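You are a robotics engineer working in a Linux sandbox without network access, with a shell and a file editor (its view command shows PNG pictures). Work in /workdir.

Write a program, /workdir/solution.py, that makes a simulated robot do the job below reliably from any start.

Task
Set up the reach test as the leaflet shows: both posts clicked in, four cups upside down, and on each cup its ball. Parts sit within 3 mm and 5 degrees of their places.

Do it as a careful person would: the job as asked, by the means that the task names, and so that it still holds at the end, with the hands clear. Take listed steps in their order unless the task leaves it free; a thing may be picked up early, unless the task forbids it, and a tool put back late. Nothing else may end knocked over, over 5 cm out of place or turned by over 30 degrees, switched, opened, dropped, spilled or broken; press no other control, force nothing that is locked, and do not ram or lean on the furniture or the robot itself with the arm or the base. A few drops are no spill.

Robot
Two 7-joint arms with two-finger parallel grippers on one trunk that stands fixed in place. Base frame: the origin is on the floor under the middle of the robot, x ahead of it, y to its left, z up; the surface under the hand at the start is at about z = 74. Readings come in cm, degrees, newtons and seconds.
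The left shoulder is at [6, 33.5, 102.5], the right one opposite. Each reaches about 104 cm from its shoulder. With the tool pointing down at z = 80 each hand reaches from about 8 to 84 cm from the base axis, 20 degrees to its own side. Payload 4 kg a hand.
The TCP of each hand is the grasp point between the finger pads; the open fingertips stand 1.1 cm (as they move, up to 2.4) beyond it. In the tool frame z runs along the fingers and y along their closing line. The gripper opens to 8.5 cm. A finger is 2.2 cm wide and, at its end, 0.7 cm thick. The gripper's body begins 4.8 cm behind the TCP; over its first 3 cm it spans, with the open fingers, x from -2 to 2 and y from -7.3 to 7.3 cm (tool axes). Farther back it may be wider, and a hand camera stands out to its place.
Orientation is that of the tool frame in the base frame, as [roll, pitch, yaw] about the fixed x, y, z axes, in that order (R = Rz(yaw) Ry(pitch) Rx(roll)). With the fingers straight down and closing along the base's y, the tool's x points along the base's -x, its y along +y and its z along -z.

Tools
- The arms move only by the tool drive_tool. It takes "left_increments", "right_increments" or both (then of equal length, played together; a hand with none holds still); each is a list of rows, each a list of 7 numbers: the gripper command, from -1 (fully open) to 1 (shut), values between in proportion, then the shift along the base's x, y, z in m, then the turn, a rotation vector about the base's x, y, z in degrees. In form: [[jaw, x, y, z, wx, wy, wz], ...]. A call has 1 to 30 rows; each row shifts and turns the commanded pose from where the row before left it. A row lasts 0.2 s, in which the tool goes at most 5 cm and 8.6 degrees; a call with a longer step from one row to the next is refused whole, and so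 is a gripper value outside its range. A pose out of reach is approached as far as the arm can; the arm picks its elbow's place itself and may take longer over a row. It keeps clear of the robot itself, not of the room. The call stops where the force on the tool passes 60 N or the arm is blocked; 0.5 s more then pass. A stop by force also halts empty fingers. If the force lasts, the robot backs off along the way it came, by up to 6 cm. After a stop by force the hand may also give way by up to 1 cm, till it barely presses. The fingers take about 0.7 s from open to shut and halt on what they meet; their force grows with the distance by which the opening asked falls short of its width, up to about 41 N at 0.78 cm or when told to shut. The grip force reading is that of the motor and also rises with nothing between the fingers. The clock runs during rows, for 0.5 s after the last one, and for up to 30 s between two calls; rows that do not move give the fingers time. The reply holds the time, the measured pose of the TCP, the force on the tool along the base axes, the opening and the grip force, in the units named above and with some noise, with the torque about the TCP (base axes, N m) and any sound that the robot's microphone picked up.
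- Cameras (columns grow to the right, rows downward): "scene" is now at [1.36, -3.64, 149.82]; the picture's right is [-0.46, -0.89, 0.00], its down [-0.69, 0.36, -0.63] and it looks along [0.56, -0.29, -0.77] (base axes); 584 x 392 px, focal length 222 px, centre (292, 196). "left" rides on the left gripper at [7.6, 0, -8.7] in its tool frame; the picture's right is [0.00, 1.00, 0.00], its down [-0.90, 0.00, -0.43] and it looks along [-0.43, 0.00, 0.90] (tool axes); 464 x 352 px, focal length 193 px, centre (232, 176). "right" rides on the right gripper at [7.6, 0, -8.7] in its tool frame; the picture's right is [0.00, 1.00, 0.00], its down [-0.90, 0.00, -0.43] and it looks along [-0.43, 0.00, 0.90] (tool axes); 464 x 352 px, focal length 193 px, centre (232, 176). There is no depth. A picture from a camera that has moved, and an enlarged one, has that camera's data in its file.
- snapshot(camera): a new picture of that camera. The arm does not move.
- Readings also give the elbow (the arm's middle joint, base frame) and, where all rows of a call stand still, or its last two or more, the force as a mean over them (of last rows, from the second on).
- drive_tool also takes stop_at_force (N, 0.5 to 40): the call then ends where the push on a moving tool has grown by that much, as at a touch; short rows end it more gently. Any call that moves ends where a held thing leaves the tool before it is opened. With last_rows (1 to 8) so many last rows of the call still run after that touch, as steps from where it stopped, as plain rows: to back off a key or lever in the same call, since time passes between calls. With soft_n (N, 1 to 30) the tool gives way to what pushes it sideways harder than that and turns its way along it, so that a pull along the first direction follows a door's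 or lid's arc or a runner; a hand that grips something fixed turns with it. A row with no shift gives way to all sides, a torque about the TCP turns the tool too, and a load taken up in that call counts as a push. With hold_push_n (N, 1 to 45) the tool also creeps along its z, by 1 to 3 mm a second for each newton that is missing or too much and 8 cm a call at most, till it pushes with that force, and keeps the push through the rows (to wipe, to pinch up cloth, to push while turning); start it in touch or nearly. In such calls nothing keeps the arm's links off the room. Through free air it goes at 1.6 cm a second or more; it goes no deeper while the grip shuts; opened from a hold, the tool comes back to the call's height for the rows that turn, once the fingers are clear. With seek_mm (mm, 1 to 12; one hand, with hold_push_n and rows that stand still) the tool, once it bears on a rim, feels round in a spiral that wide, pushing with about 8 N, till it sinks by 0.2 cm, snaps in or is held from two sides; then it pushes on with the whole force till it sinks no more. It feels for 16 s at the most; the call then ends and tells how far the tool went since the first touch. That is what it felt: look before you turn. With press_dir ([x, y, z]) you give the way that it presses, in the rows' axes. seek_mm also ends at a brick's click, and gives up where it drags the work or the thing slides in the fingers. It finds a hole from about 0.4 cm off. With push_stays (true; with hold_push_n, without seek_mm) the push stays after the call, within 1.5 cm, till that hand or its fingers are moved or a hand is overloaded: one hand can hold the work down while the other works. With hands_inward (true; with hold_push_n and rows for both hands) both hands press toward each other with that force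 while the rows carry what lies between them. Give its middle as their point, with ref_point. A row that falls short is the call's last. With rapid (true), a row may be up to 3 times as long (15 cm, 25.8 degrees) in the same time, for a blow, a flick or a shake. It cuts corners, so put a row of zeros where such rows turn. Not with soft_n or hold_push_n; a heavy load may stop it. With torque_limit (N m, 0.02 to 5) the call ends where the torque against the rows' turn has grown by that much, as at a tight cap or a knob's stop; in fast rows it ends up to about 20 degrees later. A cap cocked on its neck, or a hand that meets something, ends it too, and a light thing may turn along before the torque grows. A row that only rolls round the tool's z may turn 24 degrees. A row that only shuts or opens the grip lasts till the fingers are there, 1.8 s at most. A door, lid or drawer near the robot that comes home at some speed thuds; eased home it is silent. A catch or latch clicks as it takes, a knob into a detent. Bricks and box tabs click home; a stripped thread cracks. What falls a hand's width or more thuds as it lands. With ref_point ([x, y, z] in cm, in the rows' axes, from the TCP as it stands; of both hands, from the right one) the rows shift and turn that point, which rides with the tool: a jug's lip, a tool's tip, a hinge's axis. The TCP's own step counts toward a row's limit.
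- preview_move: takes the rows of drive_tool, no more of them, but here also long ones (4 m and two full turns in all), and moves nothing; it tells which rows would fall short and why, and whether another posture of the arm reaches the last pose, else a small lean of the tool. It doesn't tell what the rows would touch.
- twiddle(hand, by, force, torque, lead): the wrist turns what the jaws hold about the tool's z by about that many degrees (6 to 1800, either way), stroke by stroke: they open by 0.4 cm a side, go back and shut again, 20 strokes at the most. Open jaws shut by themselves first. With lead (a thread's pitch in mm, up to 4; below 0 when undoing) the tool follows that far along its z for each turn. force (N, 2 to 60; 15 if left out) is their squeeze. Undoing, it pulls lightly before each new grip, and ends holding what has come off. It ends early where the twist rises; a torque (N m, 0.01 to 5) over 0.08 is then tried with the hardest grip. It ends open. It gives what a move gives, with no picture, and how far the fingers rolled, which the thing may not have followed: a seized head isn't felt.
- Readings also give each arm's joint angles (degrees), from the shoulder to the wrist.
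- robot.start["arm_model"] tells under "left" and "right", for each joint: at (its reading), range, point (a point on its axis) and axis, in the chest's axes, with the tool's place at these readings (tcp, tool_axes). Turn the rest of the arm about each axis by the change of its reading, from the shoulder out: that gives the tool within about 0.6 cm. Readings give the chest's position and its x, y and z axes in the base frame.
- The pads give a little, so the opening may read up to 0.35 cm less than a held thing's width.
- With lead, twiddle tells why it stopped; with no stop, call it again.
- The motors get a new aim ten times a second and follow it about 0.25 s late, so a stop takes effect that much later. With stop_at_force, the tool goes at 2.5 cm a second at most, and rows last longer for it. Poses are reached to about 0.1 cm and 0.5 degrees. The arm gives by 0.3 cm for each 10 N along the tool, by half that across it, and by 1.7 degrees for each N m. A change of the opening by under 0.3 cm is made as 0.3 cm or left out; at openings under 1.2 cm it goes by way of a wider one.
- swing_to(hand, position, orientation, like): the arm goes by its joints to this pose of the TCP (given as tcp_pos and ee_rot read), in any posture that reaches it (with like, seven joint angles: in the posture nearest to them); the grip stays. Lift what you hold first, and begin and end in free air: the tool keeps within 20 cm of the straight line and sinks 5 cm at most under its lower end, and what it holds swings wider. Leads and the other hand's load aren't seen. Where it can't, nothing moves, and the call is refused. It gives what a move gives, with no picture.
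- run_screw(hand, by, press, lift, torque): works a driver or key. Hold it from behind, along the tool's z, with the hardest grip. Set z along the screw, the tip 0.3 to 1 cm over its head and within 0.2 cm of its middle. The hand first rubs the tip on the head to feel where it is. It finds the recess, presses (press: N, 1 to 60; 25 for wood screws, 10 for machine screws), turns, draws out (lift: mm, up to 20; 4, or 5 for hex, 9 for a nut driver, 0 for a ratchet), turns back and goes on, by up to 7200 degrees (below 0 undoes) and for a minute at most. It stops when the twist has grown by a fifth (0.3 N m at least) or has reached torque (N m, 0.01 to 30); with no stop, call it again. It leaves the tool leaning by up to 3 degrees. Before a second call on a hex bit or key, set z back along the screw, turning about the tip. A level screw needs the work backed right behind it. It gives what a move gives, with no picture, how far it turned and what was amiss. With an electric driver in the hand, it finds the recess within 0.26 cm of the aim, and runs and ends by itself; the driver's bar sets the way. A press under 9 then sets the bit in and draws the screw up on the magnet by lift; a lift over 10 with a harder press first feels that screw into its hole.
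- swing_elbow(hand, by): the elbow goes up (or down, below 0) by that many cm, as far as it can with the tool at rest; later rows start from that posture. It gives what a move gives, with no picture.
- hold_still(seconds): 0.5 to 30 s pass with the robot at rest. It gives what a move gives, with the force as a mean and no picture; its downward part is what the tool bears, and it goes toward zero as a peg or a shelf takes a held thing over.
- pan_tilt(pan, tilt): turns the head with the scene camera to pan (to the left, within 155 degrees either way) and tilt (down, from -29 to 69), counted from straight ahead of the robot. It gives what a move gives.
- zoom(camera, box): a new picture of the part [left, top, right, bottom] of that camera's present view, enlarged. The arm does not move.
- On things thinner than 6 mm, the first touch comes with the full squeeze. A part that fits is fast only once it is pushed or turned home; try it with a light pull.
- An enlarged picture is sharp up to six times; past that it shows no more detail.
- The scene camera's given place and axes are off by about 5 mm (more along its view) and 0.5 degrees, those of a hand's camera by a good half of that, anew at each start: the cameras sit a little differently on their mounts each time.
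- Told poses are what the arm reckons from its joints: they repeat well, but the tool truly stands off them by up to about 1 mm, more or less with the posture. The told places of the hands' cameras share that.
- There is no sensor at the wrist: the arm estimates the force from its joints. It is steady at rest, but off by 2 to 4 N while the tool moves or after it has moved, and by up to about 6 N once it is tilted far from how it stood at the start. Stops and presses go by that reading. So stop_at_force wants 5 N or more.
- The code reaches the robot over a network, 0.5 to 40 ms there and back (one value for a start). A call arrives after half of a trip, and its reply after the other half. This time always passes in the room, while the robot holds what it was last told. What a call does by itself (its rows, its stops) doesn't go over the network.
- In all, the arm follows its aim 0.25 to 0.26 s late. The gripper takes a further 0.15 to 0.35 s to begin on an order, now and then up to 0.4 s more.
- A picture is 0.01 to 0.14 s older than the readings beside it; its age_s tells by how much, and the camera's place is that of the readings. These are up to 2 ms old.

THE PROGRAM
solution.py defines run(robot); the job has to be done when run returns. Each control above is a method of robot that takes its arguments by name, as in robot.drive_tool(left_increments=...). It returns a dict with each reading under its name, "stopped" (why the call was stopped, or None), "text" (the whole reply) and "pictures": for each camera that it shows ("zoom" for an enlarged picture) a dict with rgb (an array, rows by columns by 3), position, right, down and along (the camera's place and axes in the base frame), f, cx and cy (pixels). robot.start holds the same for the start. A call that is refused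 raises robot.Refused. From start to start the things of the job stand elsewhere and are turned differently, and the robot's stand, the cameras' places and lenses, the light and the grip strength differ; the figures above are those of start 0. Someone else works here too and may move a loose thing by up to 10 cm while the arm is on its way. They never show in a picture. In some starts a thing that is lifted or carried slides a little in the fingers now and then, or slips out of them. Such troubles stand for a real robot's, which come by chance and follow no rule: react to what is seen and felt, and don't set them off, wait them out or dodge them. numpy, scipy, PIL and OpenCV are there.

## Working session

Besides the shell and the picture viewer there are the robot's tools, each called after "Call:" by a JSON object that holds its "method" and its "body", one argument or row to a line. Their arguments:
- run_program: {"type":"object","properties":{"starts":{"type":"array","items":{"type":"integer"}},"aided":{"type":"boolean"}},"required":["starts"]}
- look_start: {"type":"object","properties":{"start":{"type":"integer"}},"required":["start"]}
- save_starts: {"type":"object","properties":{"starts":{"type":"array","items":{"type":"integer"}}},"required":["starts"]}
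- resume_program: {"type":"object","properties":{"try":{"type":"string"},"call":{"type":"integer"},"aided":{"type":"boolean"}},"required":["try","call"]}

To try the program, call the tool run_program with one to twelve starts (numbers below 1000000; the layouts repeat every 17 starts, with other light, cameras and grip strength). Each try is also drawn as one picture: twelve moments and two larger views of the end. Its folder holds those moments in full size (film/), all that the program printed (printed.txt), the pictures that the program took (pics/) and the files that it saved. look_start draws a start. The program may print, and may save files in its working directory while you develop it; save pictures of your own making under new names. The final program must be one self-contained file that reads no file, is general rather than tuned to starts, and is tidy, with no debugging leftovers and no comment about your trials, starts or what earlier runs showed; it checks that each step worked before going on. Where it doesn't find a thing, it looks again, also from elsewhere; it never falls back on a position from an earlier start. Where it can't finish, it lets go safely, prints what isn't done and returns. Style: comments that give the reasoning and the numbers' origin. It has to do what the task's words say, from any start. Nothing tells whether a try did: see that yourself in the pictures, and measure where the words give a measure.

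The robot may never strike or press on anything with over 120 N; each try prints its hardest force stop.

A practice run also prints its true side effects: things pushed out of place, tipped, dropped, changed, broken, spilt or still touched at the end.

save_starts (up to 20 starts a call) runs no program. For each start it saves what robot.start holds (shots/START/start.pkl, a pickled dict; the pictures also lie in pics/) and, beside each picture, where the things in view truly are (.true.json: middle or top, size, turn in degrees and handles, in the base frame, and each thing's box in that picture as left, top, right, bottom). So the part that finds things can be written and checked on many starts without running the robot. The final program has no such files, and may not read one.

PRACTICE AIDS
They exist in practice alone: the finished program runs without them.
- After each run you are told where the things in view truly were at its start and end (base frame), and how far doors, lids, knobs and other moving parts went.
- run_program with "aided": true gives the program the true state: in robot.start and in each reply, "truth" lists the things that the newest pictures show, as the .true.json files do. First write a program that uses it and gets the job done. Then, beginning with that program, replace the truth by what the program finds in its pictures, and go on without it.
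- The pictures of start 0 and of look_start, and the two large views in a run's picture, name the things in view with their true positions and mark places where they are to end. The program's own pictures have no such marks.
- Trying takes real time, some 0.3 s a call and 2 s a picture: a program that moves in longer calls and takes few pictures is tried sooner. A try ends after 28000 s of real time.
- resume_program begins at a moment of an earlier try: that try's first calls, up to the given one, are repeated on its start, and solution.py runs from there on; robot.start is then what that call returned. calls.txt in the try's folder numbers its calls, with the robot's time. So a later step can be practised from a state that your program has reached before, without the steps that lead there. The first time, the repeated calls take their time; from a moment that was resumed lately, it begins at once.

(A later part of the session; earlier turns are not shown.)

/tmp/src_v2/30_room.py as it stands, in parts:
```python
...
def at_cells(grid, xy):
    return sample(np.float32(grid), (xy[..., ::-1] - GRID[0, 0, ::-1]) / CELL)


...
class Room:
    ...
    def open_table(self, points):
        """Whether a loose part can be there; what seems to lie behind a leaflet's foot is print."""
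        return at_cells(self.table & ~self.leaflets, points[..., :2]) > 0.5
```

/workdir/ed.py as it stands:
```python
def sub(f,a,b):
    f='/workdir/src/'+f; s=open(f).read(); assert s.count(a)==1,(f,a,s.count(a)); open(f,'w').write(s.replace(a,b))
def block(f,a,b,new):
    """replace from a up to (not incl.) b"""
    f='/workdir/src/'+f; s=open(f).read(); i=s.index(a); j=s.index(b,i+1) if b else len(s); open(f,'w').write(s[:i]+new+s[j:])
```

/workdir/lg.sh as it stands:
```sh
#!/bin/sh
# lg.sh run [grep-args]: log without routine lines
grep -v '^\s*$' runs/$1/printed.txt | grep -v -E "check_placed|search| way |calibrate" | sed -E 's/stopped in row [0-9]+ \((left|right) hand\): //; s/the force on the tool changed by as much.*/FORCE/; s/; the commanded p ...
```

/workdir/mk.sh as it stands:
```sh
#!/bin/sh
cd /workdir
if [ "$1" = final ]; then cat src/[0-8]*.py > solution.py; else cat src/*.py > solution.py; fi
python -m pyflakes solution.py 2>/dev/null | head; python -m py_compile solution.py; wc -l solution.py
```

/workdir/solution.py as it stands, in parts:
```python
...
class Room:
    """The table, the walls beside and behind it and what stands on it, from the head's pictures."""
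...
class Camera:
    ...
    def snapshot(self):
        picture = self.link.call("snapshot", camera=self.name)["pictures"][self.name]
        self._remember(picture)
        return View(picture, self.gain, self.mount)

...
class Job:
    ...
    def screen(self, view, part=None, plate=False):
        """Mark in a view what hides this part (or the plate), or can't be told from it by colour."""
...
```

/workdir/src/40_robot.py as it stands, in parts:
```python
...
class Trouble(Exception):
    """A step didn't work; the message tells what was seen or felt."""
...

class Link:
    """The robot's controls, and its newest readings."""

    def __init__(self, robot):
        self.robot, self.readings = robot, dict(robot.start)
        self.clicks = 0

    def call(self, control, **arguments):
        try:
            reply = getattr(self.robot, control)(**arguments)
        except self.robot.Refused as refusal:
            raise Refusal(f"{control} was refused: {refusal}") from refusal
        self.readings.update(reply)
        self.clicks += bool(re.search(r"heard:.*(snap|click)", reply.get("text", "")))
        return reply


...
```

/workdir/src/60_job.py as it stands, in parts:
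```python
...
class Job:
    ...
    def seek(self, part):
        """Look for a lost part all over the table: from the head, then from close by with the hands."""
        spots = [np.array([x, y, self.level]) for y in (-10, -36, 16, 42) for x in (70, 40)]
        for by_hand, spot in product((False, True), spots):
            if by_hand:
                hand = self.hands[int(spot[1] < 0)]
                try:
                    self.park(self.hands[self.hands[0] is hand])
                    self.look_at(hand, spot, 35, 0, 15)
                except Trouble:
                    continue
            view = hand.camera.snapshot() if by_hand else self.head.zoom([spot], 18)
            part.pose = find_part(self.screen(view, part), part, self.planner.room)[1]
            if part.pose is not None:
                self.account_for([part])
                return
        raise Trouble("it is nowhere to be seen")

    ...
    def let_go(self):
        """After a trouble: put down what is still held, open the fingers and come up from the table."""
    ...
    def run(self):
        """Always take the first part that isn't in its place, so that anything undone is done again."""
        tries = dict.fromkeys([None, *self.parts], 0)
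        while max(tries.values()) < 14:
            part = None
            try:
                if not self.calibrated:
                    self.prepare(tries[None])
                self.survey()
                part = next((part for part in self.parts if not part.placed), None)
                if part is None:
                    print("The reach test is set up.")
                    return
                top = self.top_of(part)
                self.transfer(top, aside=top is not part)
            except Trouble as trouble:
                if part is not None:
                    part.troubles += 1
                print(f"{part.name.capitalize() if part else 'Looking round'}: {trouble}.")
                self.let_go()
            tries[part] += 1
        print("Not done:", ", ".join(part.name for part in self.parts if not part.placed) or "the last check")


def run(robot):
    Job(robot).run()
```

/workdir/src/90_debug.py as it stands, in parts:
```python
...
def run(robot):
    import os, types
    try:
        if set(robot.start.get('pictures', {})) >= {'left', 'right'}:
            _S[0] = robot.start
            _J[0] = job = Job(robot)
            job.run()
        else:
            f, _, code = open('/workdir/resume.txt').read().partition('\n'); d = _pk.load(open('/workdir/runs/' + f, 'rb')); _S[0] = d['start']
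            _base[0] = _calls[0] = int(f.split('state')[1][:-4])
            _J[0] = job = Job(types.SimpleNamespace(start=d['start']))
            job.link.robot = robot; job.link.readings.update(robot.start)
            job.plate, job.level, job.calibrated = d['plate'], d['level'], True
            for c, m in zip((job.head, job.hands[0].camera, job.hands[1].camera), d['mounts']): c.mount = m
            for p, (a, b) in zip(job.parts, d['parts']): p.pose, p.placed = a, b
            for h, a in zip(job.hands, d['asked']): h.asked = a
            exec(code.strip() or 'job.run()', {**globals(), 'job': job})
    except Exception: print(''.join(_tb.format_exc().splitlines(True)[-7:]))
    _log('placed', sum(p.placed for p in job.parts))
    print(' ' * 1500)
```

```bash
cd /workdir; python - <<'EOF'
from ed import *
sub('90_debug.py',"            exec(code.strip()","            job.planner.room = Room([job.screen(job.head.snapshot())], job.level, job.plate)\n            exec(code.strip()")
EOF
./mk.sh; diff runs/023_start1/solution.py runs/025_start7/solution.py | cut -c1-170 | grep -v -E "^---|^[0-9]" | sed -n '1,30p;60,130p'
```

```text
1647 solution.py
<     width: between the pads; squeeze: how much less than that the fingers are asked for; solids:
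<     convex pieces of what shows in the part's colour; bulk: (radius, from, to) cylinders that
<     enclose it; rests: the tilts in which it can rest on the table; twins: the turns that leave it
<     alike; seat: where the next part stands on it.
>     grip: its width between the pads, how much less the fingers are asked for, and the share of its
>     width by which it then flattens; solids: convex pieces of what shows in the part's colour; bulk:
>     (radius, from, to) cylinders that enclose it; rests: the tilts in which it can rest on the
>     table; twins: the turns that leave it alike; seat: where the next part stands on it.
<     def __init__(self, kind, foot, width, squeeze, solids, bulk, rests, twins, seat=0.0):
>     def __init__(self, kind, foot, grip, solids, bulk, rests, twins, seat=0.0):
<         self.width, self.squeeze = width, squeeze
>         self.width, self.squeeze, self.give = grip
<     return Shape("post", h - 0.95, 5.38, 5.38,
>     return Shape("post", h - 0.95, (5.38, 5.38, 0),
< CUP = Shape("cup", 3.2, 3.9, 0.4, [lathe([(2.25, 0.15), (1.63, 4.28), (1.49, 4.5)])],
> CUP = Shape("cup", 3.2, (3.9, 0.4, 0.025),
>             [lathe([(2.23, 0.08), (2.07, 1.5), (1.82, 3.0), (1.57, 4.27), (1.48, 4.45), (1.3, 4.5)])],
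< BALL = Shape("ball", 2.0, 4.0, 0.65,
> BALL = Shape("ball", 2.0, (4.0, 0.65, 0.1),
>         self.redone = 0         # how often it was found out of its place
>     def rim(self, uv, normals, reach):
>         """As edges(), but blind to colour: the whole outline is shifted and grown till it meets the
>         most sharp steps."""
>         t = np.arange(-reach - 8.0, reach + 9)
>         spots = uv[:, None] + t[:, None] * normals[:, None]
>         hidden = ~(sample(np.float32(self.hidden), spots) == 0)
>         rgb = np.log(np.nan_to_num(sample(self.rgb, spots)) + 0.05)
>         step = np.linalg.norm(ndimage.gaussian_filter(rgb, (0.7, 0.7, 0), order=(0, 1, 0)), axis=-1)
>         # Against the steps around it, grain and soft shadows count about 1, a rim 2 to 4.
>         sharp = step / (ndimage.uniform_filter1d(step, 17) + 0.002)
>     return x, support, visible / max(total, 1)
<                 if visible > 0.25 and (support < 0.5 or not self.in_place(part, place, 0.3)):
<                     print(f"The {part.name} isn't seen in its place.")
<                     part.placed, part.pose = False, place if support > 0.5 else None
>                 # This view is good to 0.07 cm. Aim well inside the task's 3 mm, but not for ever.
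>                 tolerance = 0.3 if part.shape.kind == "post" else min(0.19 + 0.04 * part.redone, 0.3)
>                 if visible > 0.25:
>                     part.pose = place if support > 0.5 else None
>                     if part.pose is None or not self.in_place(part, place, tolerance):
>                         print(f"The {part.name} isn't seen in its place.")
>                         part.placed, part.redone = False, part.redone + 1
<     def in_place(self, part, place, tolerance):
>     def in_place(self, part, place, tolerance, tilt=4):
<                 and (part.shape is BALL or angle(place[:3, 2], UP) < 4))
>                 and (part.shape is BALL or angle(place[:3, 2], UP) < tilt))
<         flattened = np.diag([1, 1 if part.shape.kind == "post" else hand.opening / part.shape.width, 1, 1])
<             return pose(before[:3, 3] + x[:3], turn(x[3:]) @ before[:3, :3])
>             return pose(before[:3, 3] + x[:3], turn(x[3:6]) @ before[:3, :3])
> 
>         def in_camera(x, view):
>             return np.linalg.inv(view.pose) @ tool @ np.diag([1, 1 - part.shape.give * (1 + x[6]), 1, 1]) @ held(x)
<             x, support, visible = fit([view], part.shape.solids, part.colour,
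<                                       lambda x, view: np.linalg.inv(view.pose) @ tool @ flattened @ held(x),
<                                       np.array([1, 0.25, 1, 10, 15, 10]) * reach, reach)
>             x, support, visible = fit([view], part.shape.solids, part.colour, in_camera,
>                                       np.r_[np.array([1, 0.25, 1, 10, 15, 10]) * reach, 0.5], reach)
<         """How far the seat shows from where it should be: what is left of the arm's and camera's errors."""
>         """How far to aim off: what is left of the arm's and camera's errors shows in the seat's place."""
>         if isinstance(part.seat, Part):     # go halfway to where the head saw the bearing part stand
>             x[:2] += (place - part.seat.goal(self.plate))[:2, 3] / 2
<                 seated = self.in_place(part, shifted(part.pose, goal[:3, 3] - seat[:3, 3]), 0.2)
>                 # Caught on the seat's top it would be 0.7 cm too high, or tilted by 9 degrees.
>                 seated = self.in_place(part, shifted(part.pose, goal[:3, 3] - seat[:3, 3]), 0.3, 6)
<         if part.shape.kind != "post" and self.in_place(part, part.pose, 0.2):
>         if part.shape.kind != "post" and self.in_place(part, part.pose, 0.12):
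<             off, seen = view.edges(colour, uv, n, 5, view.f / pl[2, 3])
>             off, seen = view.edges(colour, uv, n, 5, view.f / pl[2, 3]) if colour == 'blue' else view.rim(uv, n, 3)
```

Call:
{"method": "resume_program", "body": {
  "try": "036_start7",
  "call": 241,
  "aided": true
}}

```text
start 7: the program ran to its end; ended at 427 s after 39 calls; force stops 0; side effects: wt cup low is still touched; picture: runs/039_start7/film.png
truly, at the start (base frame, cm): target cup middle [40.2, 3.6, 76.2], turned 91.0 degrees; target ball middle [53.8, -24.1, 76.0], turned -7.0 degrees; target cup middle [68.1, 10.7, 76.2], turned 95.0 degrees; target ball middle [37.5, -30.4, 76.0], turned 56.0 degrees; target cup middle [59.4, 10.7, 76.2], turned 77.0 degrees; target ball middle [52.5, -38.8, 76.0], turned -86.0 degrees; target cup middle [46.0, 11.6, 76.2], turned 112.0 degrees; target ball middle [69.3, -41.0, 76.0], turned -128.0 degrees; short post middle [64.8, -6.1, 76.6], turned -34.0 degrees; tall post middle [69.8, -20.4, 75.9], turned 77.0 degrees; gripper finger middle [49.1, 28.9, 75.8], turned -90.0 degrees; gripper finger middle [53.9, 28.9, 75.8], turned -90.0 degrees; finger stand middle [51.5, 29.5, 74.7], turned -90.0 degrees; joint pin middle [49.0, 38.5, 74.8], turned -90.0 degrees; ball holder middle [59.0, -30.5, 74.5], turned -90.0 degrees; joint pin middle [49.0, 43.5, 74.8], turned -90.0 degrees
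truly, at the end (base frame, cm): target cup middle [32.5, 2.7, 81.1], turned 146.0 degrees; target ball middle [53.8, -24.1, 76.0], turned -7.0 degrees; target cup middle [59.4, -8.5, 81.8], turned 13.0 degrees; target ball middle [37.5, -30.4, 76.0], turned 56.0 degrees; target cup middle [59.4, 10.7, 76.2], turned 77.0 degrees; target ball middle [52.5, -38.8, 76.0], turned -86.0 degrees; target cup middle [59.4, -18.9, 85.2], turned -175.0 degrees; target ball middle [69.3, -41.0, 76.0], turned -128.0 degrees; short post middle [59.4, -8.4, 77.8], turned -90.0 degrees; tall post middle [59.4, -18.8, 79.5], turned 91.0 degrees; finger stand middle [51.5, 29.5, 74.7], turned -90.0 degrees; ball holder middle [59.0, -30.5, 74.5], turned -90.0 degrees; gripper palm middle [68.5, 27.6, 76.3], turned -90.0 degrees; joint pin middle [49.0, 43.5, 74.8], turned -90.0 degrees
 -> 3.96 F 7.5 (0.0)
[204 411s] grip 3.32 -> 3.89 F 13.5 (0.0)
taken 411.4 [29.5  2.9 76.7] -42 3.89 13.5 (array([ 0.68, -0.01,  1.6 ]), 78) 
up 412.1 [29.5  2.9 78.2] -42 3.89 13.8 (array([ 0.73, -0.04,  1.62]), 78) 
up 412.8 [29.5  3.  79.7] -42 3.89 14.4 (array([ 0.75, -0.02,  1.65]), 78) 
up 413.5 [29.5  2.9 81.2] -42 3.89 13.7 (array([0.73, 0.02, 1.63]), 78) 
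hold 416.0 [29.5  2.9 81.2] -42 3.89 14.5 (array([0.73, 0.05, 1.62]), 78) 
hold 418.5 [29.5  2.9 81.2] -42 3.89 14.1 (array([0.73, 0.05, 1.62]), 78) 
turn 419.7 [30.   2.9 81.5] -27 3.89 14.2 (array([ 0.69, -0.02,  1.6 ]), 93) 
turn 420.8 [30.5  2.9 81.8] -12 3.89 13.9 (array([0.79, 0.02, 1.61]), 108) 
turn 421.9 [31.   2.9 82.1] 3 3.89 14.5 (array([ 0.75, -0.05,  1.57]), 123) 
turn 423.1 [31.6  2.9 82.4] 18 3.89 14.2 (array([ 0.79, -0.04,  1.55]), 138) 
turn 426.2 [32.   2.9 82.7] 33 3.89 13.9 (array([0.87, 0.  , 1.59]), 153) 
turn 427.3 [32.2  2.8 82.8] 39 3.89 14.4 (array([ 0.82, -0.01,  1.55]), 159) 
[215 427s] placed 4
```

```bash
cd /workdir; ./lg.sh 039_start7 | head -40
```

```text
[197 400s] choose red cup at [28.67 3.09 75.85] tilt 102 seated=True cost 8.9 left [29.44 2.76 76.78] roll -23 lean -42 sw 30 (0.1)
[200 405s] fit#3 follow pink+red x=[ 0.1 0.19 -0.09 -0.01 -0.04 -4.22] sup=1.00 vis=1.00
start 408.6 [29.4 2.9 76.7] -42 5.84 0.0 (array([ 0.73, -0.03, 1.58]), 78) 
[203 410s] grip 3.63 -> 3.96 F 7.5 (0.0)
[204 411s] grip 3.32 -> 3.89 F 13.5 (0.0)
taken 411.4 [29.5 2.9 76.7] -42 3.89 13.5 (array([ 0.68, -0.01, 1.6 ]), 78) 
up 412.1 [29.5 2.9 78.2] -42 3.89 13.8 (array([ 0.73, -0.04, 1.62]), 78) 
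up 412.8 [29.5 3. 79.7] -42 3.89 14.4 (array([ 0.75, -0.02, 1.65]), 78) 
up 413.5 [29.5 2.9 81.2] -42 3.89 13.7 (array([0.73, 0.02, 1.63]), 78) 
hold 416.0 [29.5 2.9 81.2] -42 3.89 14.5 (array([0.73, 0.05, 1.62]), 78) 
hold 418.5 [29.5 2.9 81.2] -42 3.89 14.1 (array([0.73, 0.05, 1.62]), 78) 
turn 419.7 [30. 2.9 81.5] -27 3.89 14.2 (array([ 0.69, -0.02, 1.6 ]), 93) 
turn 420.8 [30.5 2.9 81.8] -12 3.89 13.9 (array([0.79, 0.02, 1.61]), 108) 
turn 421.9 [31. 2.9 82.1] 3 3.89 14.5 (array([ 0.75, -0.05, 1.57]), 123) 
turn 423.1 [31.6 2.9 82.4] 18 3.89 14.2 (array([ 0.79, -0.04, 1.55]), 138) 
turn 426.2 [32. 2.9 82.7] 33 3.89 13.9 (array([0.87, 0. , 1.59]), 153) 
turn 427.3 [32.2 2.8 82.8] 39 3.89 14.4 (array([ 0.82, -0.01, 1.55]), 159) 
[215 427s] placed 4
```

```bash
cd /workdir; cat > resume.txt <<'EOF'
034_start7/state189.pkl
job.hands[0].asked=3.32
job.run()
EOF
python - <<'EOF'
from ed import *
sub('60_job.py',"        while max(tries.values()) < 14:","        while max(tries.values()) < 6:")
EOF
./mk.sh
```

```text
1647 solution.py
```

Call:
{"method": "resume_program", "body": {
  "try": "036_start7",
  "call": 241
}}

```text
start 7: the program ran to its end; ended at 626 s after 151 calls; force stops 0; side effects: none; picture: runs/040_start7/film.png
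truly, at the start (base frame, cm): target cup middle [40.2, 3.6, 76.2], turned 91.0 degrees; target ball middle [53.8, -24.1, 76.0], turned -7.0 degrees; target cup middle [68.1, 10.7, 76.2], turned 95.0 degrees; target ball middle [37.5, -30.4, 76.0], turned 56.0 degrees; target cup middle [59.4, 10.7, 76.2], turned 77.0 degrees; target ball middle [52.5, -38.8, 76.0], turned -86.0 degrees; target cup middle [46.0, 11.6, 76.2], turned 112.0 degrees; target ball middle [69.3, -41.0, 76.0], turned -128.0 degrees; short post middle [64.8, -6.1, 76.6], turned -34.0 degrees; tall post middle [69.8, -20.4, 75.9], turned 77.0 degrees; gripper finger middle [49.1, 28.9, 75.8], turned -90.0 degrees; gripper finger middle [53.9, 28.9, 75.8], turned -90.0 degrees; finger stand middle [51.5, 29.5, 74.7], turned -90.0 degrees; joint pin middle [49.0, 38.5, 74.8], turned -90.0 degrees; ball holder middle [59.0, -30.5, 74.5], turned -90.0 degrees; joint pin middle [49.0, 43.5, 74.8], turned -90.0 degrees
truly, at the end (base frame, cm): target cup middle [52.8, -3.0, 77.4], turned 88.0 degrees; target ball middle [52.8, -3.2, 81.6], turned 15.0 degrees; target cup middle [59.4, -8.5, 81.8], turned 13.0 degrees; target ball middle [59.4, -8.4, 86.0], turned 142.0 degrees; target cup middle [52.9, -13.7, 77.4], turned 162.0 degrees; target ball middle [52.9, -13.7, 81.6], turned -22.0 degrees; target cup middle [59.4, -18.9, 85.2], turned -175.0 degrees; target ball middle [59.4, -18.9, 89.4], turned -112.0 degrees; short post middle [59.4, -8.4, 77.8], turned -90.0 degrees; tall post middle [59.4, -18.8, 79.5], turned 91.0 degrees; gripper finger middle [53.9, 28.9, 75.8], turned -90.0 degrees; gripper finger middle [49.1, 28.9, 75.8], turned -90.0 degrees; joint pin middle [49.0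, 38.5, 74.8], turned -90.0 degrees; finger stand middle [51.5, 29.5, 74.7], turned -90.0 degrees; ball holder middle [59.0, -30.5, 74.5], turned -90.0 degrees; joint pin middle [49.0, 43.5, 74.8], turned -90.0 degrees
26 608s] grip 3.04 -> 3.46 F 9.1 (0.0)
[327 609s] way right [ 52.77 -13.61  88.76] roll -15 lean -0 sw 0 legs 3 (0.0)
[332 618s]   fit#49 measure_held yellow x=[ 0.12  0.12 -0.04  0.22 -0.34  0.23 -0.03] sup=1.00 vis=0.68
[332 618s]   fit#50 seat_offset purple x=[-0.04  0.1   0.07] sup=0.91 vis=0.71
[334 620s]     drive_tool right z 82.78 F [-0.5, -0.3, 0.5] stopped: None []
[335 620s]   fit#51 measure_held yellow x=[-0.04  0.    0.02 -0.16 -0.77  0.1  -0.06] sup=1.00 vis=0.69
[337 623s] way right [ 52.   -34.   114.05] roll -60 lean -0 sw 0 legs 1 (0.0)
[340 626s]   fit#52 check_placed yellow x=[ 0.03 -0.18  0.    0.01  0.01  2.62] sup=1.00 vis=1.00
[340 626s]   fit#53 check_placed white x=[-0.02 -0.    0.02 -0.02  0.    0.89] sup=1.00 vis=1.00
[340 626s]   fit#54 check_placed pink+red x=[-0.01  0.    0.01 -0.    0.03  0.87] sup=0.94 vis=1.00
[340 626s]   fit#55 check_placed blue x=[-0.01 -0.01  0.    0.    0.    0.65] sup=1.00 vis=0.88
The reach test is set up.
[340 626s] placed 10
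```

```bash
cd /workdir; ./lg.sh 040_start7 | head -120
```

```text
[197 400s] choose red cup at [28.66 3.08 75.85] tilt 102 seated=True cost 8.9 left [29.43 2.73 76.78] roll -24 lean -42 sw 30 (0.1)
[200 405s] fit#3 follow pink+red x=[ 0.1 0.21 -0.06 0.17 0.21 -3.56] sup=0.99 vis=1.00
[203 409s] fit#4 pick pink+red x=[-0.06 0.01 0.11 -0.11 -0.34 0.03] sup=0.99 vis=1.00
[204 410s] grip 3.63 -> 3.96 F 7.2 (0.0)
[205 412s] grip 3.32 -> 3.89 F 15.6 (0.0)
[210 425s] fit#5 measure_held pink+red x=[-0.06 0.05 0.03 -0.91 -0.37 0.46 -0.2 ] sup=1.00 vis=0.74
[210 425s] fit#6 seat_offset blue x=[ 0.1 0.15 -0.11] sup=1.00 vis=1.00
[212 428s] drive_tool left z 78.86 F [-2.3, 0.1, 3.9] stopped: None []
[213 428s] fit#7 measure_held pink+red x=[ 0. -0.01 -0.02 -0.88 -0.55 -0.39 -0.33] sup=1.00 vis=0.79
[219 439s] choose purple cup at [59.4 10.75 77.24] tilt 0 seated=True cost 3.6 left [59.45 11.07 78.46] roll -99 lean 15 sw 0 (0.4)
[225 455s] fit#11 follow purple x=[ 0.12 0.17 0.06 -0.46 0.18 -0.63] sup=0.96 vis=1.00
[228 458s] fit#12 pick purple x=[-0.01 0.04 -0.05 0.06 -0.15 -6.53] sup=0.93 vis=1.00
[229 460s] grip 3.56 -> 3.76 F 4.9 (0.0)
[230 461s] grip 3.25 -> 3.7 F 12.7 (0.0)
[239 480s] fit#13 measure_held purple x=[ 0.03 0.03 0.05 -0.13 0.54 -0.37 -0.05] sup=0.95 vis=0.73
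[239 480s] fit#14 seat_offset blue x=[-0.07 0.08 -0.02] sup=1.00 vis=0.56
[241 482s] drive_tool left z 79.66 F [-1.5, 1.7, 2.9] stopped: None []
[242 482s] fit#15 measure_held purple x=[-0.01 -0. 0.02 -0.18 0.39 -0.35 -0.15] sup=1.00 vis=0.76
[248 488s] choose blue ball at [ 37.44 -30.42 76.05] tilt 0 seated=True cost 5.1 right [ 37.81 -29.99 77.03] roll -131 lean 30 sw 0 (1.3)
[252 498s] fit#20 follow blue x=[-0.04 -0.02 -0.05 -0.05 0.1 0.86] sup=1.00 vis=1.00
[255 502s] fit#21 pick blue x=[-0. -0.04 -0.01 0.08 -0.07 -0.49] sup=1.00 vis=1.00
[256 504s] grip 3.35 -> 3.6 F 4.3 (0.0)
[257 505s] grip 3.04 -> 3.46 F 9.3 (0.0)
[262 514s] fit#22 measure_held blue x=[ 0.09 -0.01 -0.26 -0.38 0.01 0.28 -0.04] sup=1.00 vis=0.65
[262 514s] fit#23 seat_offset yellow x=[-0. 0.06 -0.01] sup=0.98 vis=0.96
[264 516s] drive_tool right z 86.98 F [1.4, -0.2, 0.5] stopped: None []
[265 516s] fit#24 measure_held blue x=[ 0.06 -0.01 -0.06 0.02 -0.23 -0.06 -0.01] sup=1.00 vis=0.68
[270 521s] choose pink ball at [ 69.32 -40.97 76.04] tilt 0 seated=True cost 5.2 right [ 69.2 -40.42 77.02] roll -77 lean 30 sw 0 (0.7)
[273 526s] fit#29 follow pink+red x=[-0.04 0. -0.03 -0.19 -0.13 -1.84] sup=1.00 vis=1.00
[276 530s] fit#30 pick pink+red x=[ 0.03 -0.05 -0.05 -0.06 -0. -0.16] sup=1.00 vis=1.00
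[277 531s] grip 3.35 -> 3.6 F 5.2 (0.0)
[278 532s] grip 3.04 -> 3.43 F 10.8 (0.0)
[282 536s] fit#31 measure_held pink+red x=[-0.02 0.01 0.13 0.58 0.01 -0.04 0.08] sup=0.94 vis=0.67
[282 536s] fit#32 seat_offset black x=[ 0.03 0.04 -0.03] sup=0.84 vis=0.92
[284 539s] drive_tool right z 90.7 F [0.3, 0.2, 1.0] stopped: None []
[285 539s] fit#33 measure_held pink+red x=[ 0.07 -0.02 -0.04 0.01 0.41 -0.09 0.07] sup=1.00 vis=0.70
[290 544s] choose white ball at [ 53.72 -24.11 76.05] tilt 0 seated=True cost 8.2 right [ 53.72 -24.41 77.15] roll 90 lean 15 sw 15 (0.8)
[295 560s] fit#38 follow white x=[-0.12 -0.01 0.04 0.03 0.01 -0.09] sup=0.92 vis=1.00
[298 564s] fit#39 pick white x=[-0.07 0.01 -0.05 -0.07 0.09 0.37] sup=0.97 vis=1.00
[299 565s] grip 3.35 -> 3.6 F 4.9 (0.0)
[300 566s] grip 3.04 -> 3.46 F 9.2 (0.0)
[306 574s] fit#40 measure_held white x=[-0.12 0.15 0.19 0.54 2.22 -0.23 -0.05] sup=1.00 vis=0.70
[306 574s] fit#41 seat_offset pink+red x=[-0.15 -0.01 -0.03] sup=0.94 vis=0.72
[308 577s] drive_tool right z 82.83 F [-0.4, 0.7, -1.1] stopped: None []
[309 577s] fit#42 measure_held white x=[ 0.09 0.04 -0.12 0.59 0.2 -0.05 0.05] sup=0.98 vis=0.73
[318 595s] choose yellow ball at [ 52.44 -38.85 76.05] tilt 0 seated=True cost 5.8 right [ 52.33 -38.29 77.03] roll -80 lean 30 sw 0 (1.2)
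[321 602s] fit#47 follow yellow x=[ 0.06 -0.08 -0.11 -0.07 0.24 0.25] sup=1.00 vis=1.00
[324 606s] fit#48 pick yellow x=[ 0.01 0.04 -0.04 -0.04 -0. -1.66] sup=1.00 vis=1.00
[325 607s] grip 3.35 -> 3.6 F 4.6 (0.0)
[326 608s] grip 3.04 -> 3.46 F 9.1 (0.0)
[332 618s] fit#49 measure_held yellow x=[ 0.12 0.12 -0.04 0.22 -0.34 0.23 -0.03] sup=1.00 vis=0.68
[332 618s] fit#50 seat_offset purple x=[-0.04 0.1 0.07] sup=0.91 vis=0.71
[334 620s] drive_tool right z 82.78 F [-0.5, -0.3, 0.5] stopped: None []
[335 620s] fit#51 measure_held yellow x=[-0.04 0. 0.02 -0.16 -0.77 0.1 -0.06] sup=1.00 vis=0.69
The reach test is set up.
[340 626s] placed 10
```

View /workdir/runs/040_start7/film.png

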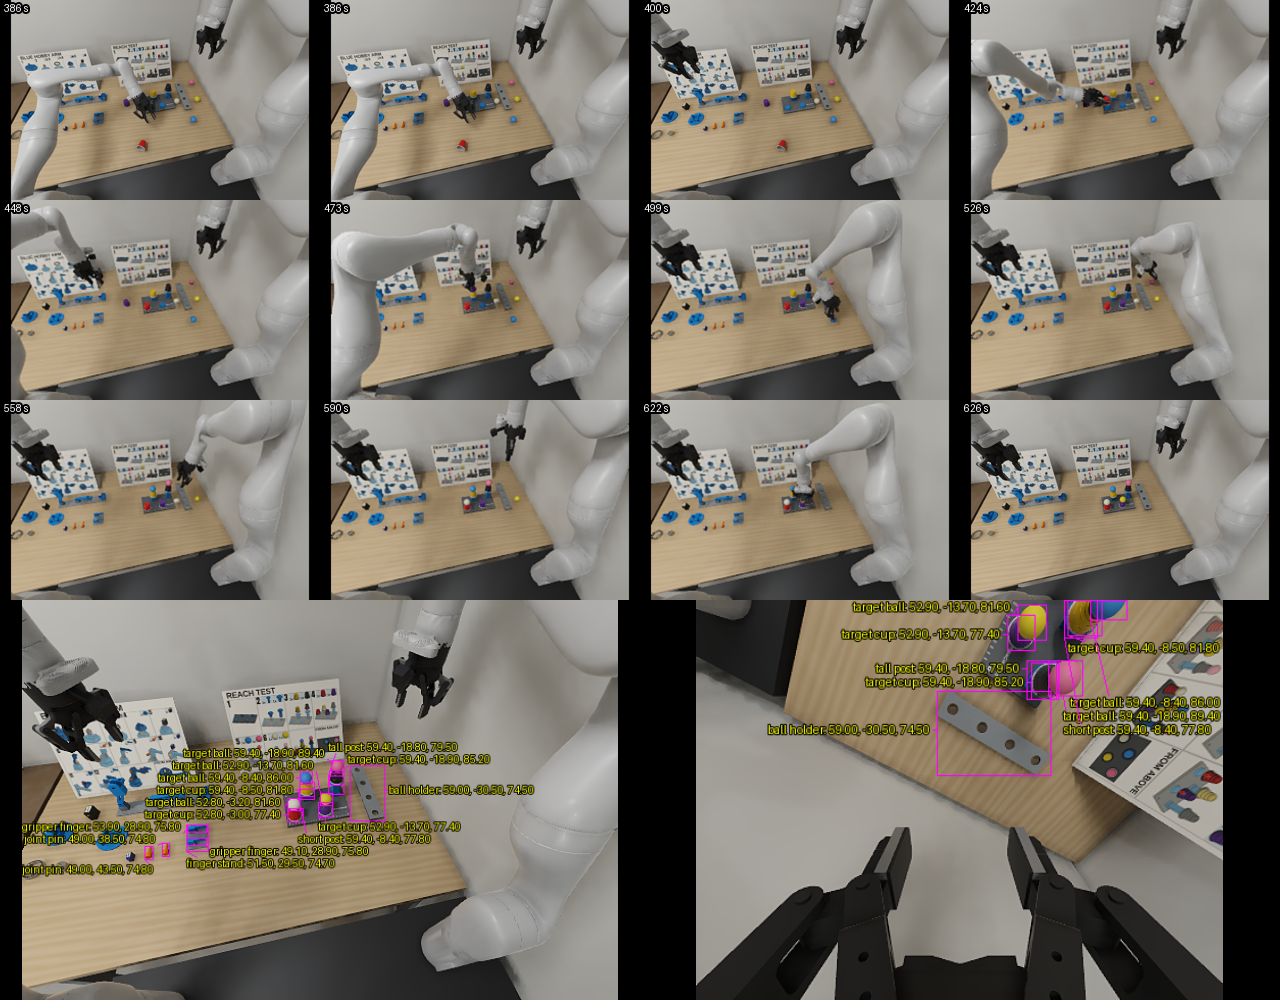

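```bash
cd /workdir; python - <<'EOF'
from ed import *
sub('60_job.py',"        while max(tries.values()) < 6:","        while max(tries.values()) < 14:")
sub('60_job.py',"for y in (-10, -36, 16, 42) for x in (70, 40)]","for y in (-10, -36, 16, 42) for x in (70, 47, 24)]")
sub('60_job.py','''        raise Trouble("it is nowhere to be seen")''','''        raise Lost("it is nowhere to be seen")''')
sub('60_job.py','''                self.let_go()
            tries[part] += 1''','''                self.let_go()
                tries[part] += 6 * isinstance(trouble, Lost)    # two whole searches are enough
            tries[part] += 1''')
sub('40_robot.py','''class Link:''','''class Lost(Trouble):
    """A part wasn't found anywhere on the table."""


class Link:''')
sub('30_room.py','''        return at_cells(self.table & ~self.leaflets, points[..., :2]) > 0.5''','''        table = self.table | np.roll(self.table, -10, 0)    # a part may overhang the near edge by 2.5 cm
        return at_cells(table & ~self.leaflets, points[..., :2]) > 0.5''')
EOF
./mk.sh
```

```text
1653 solution.py
```

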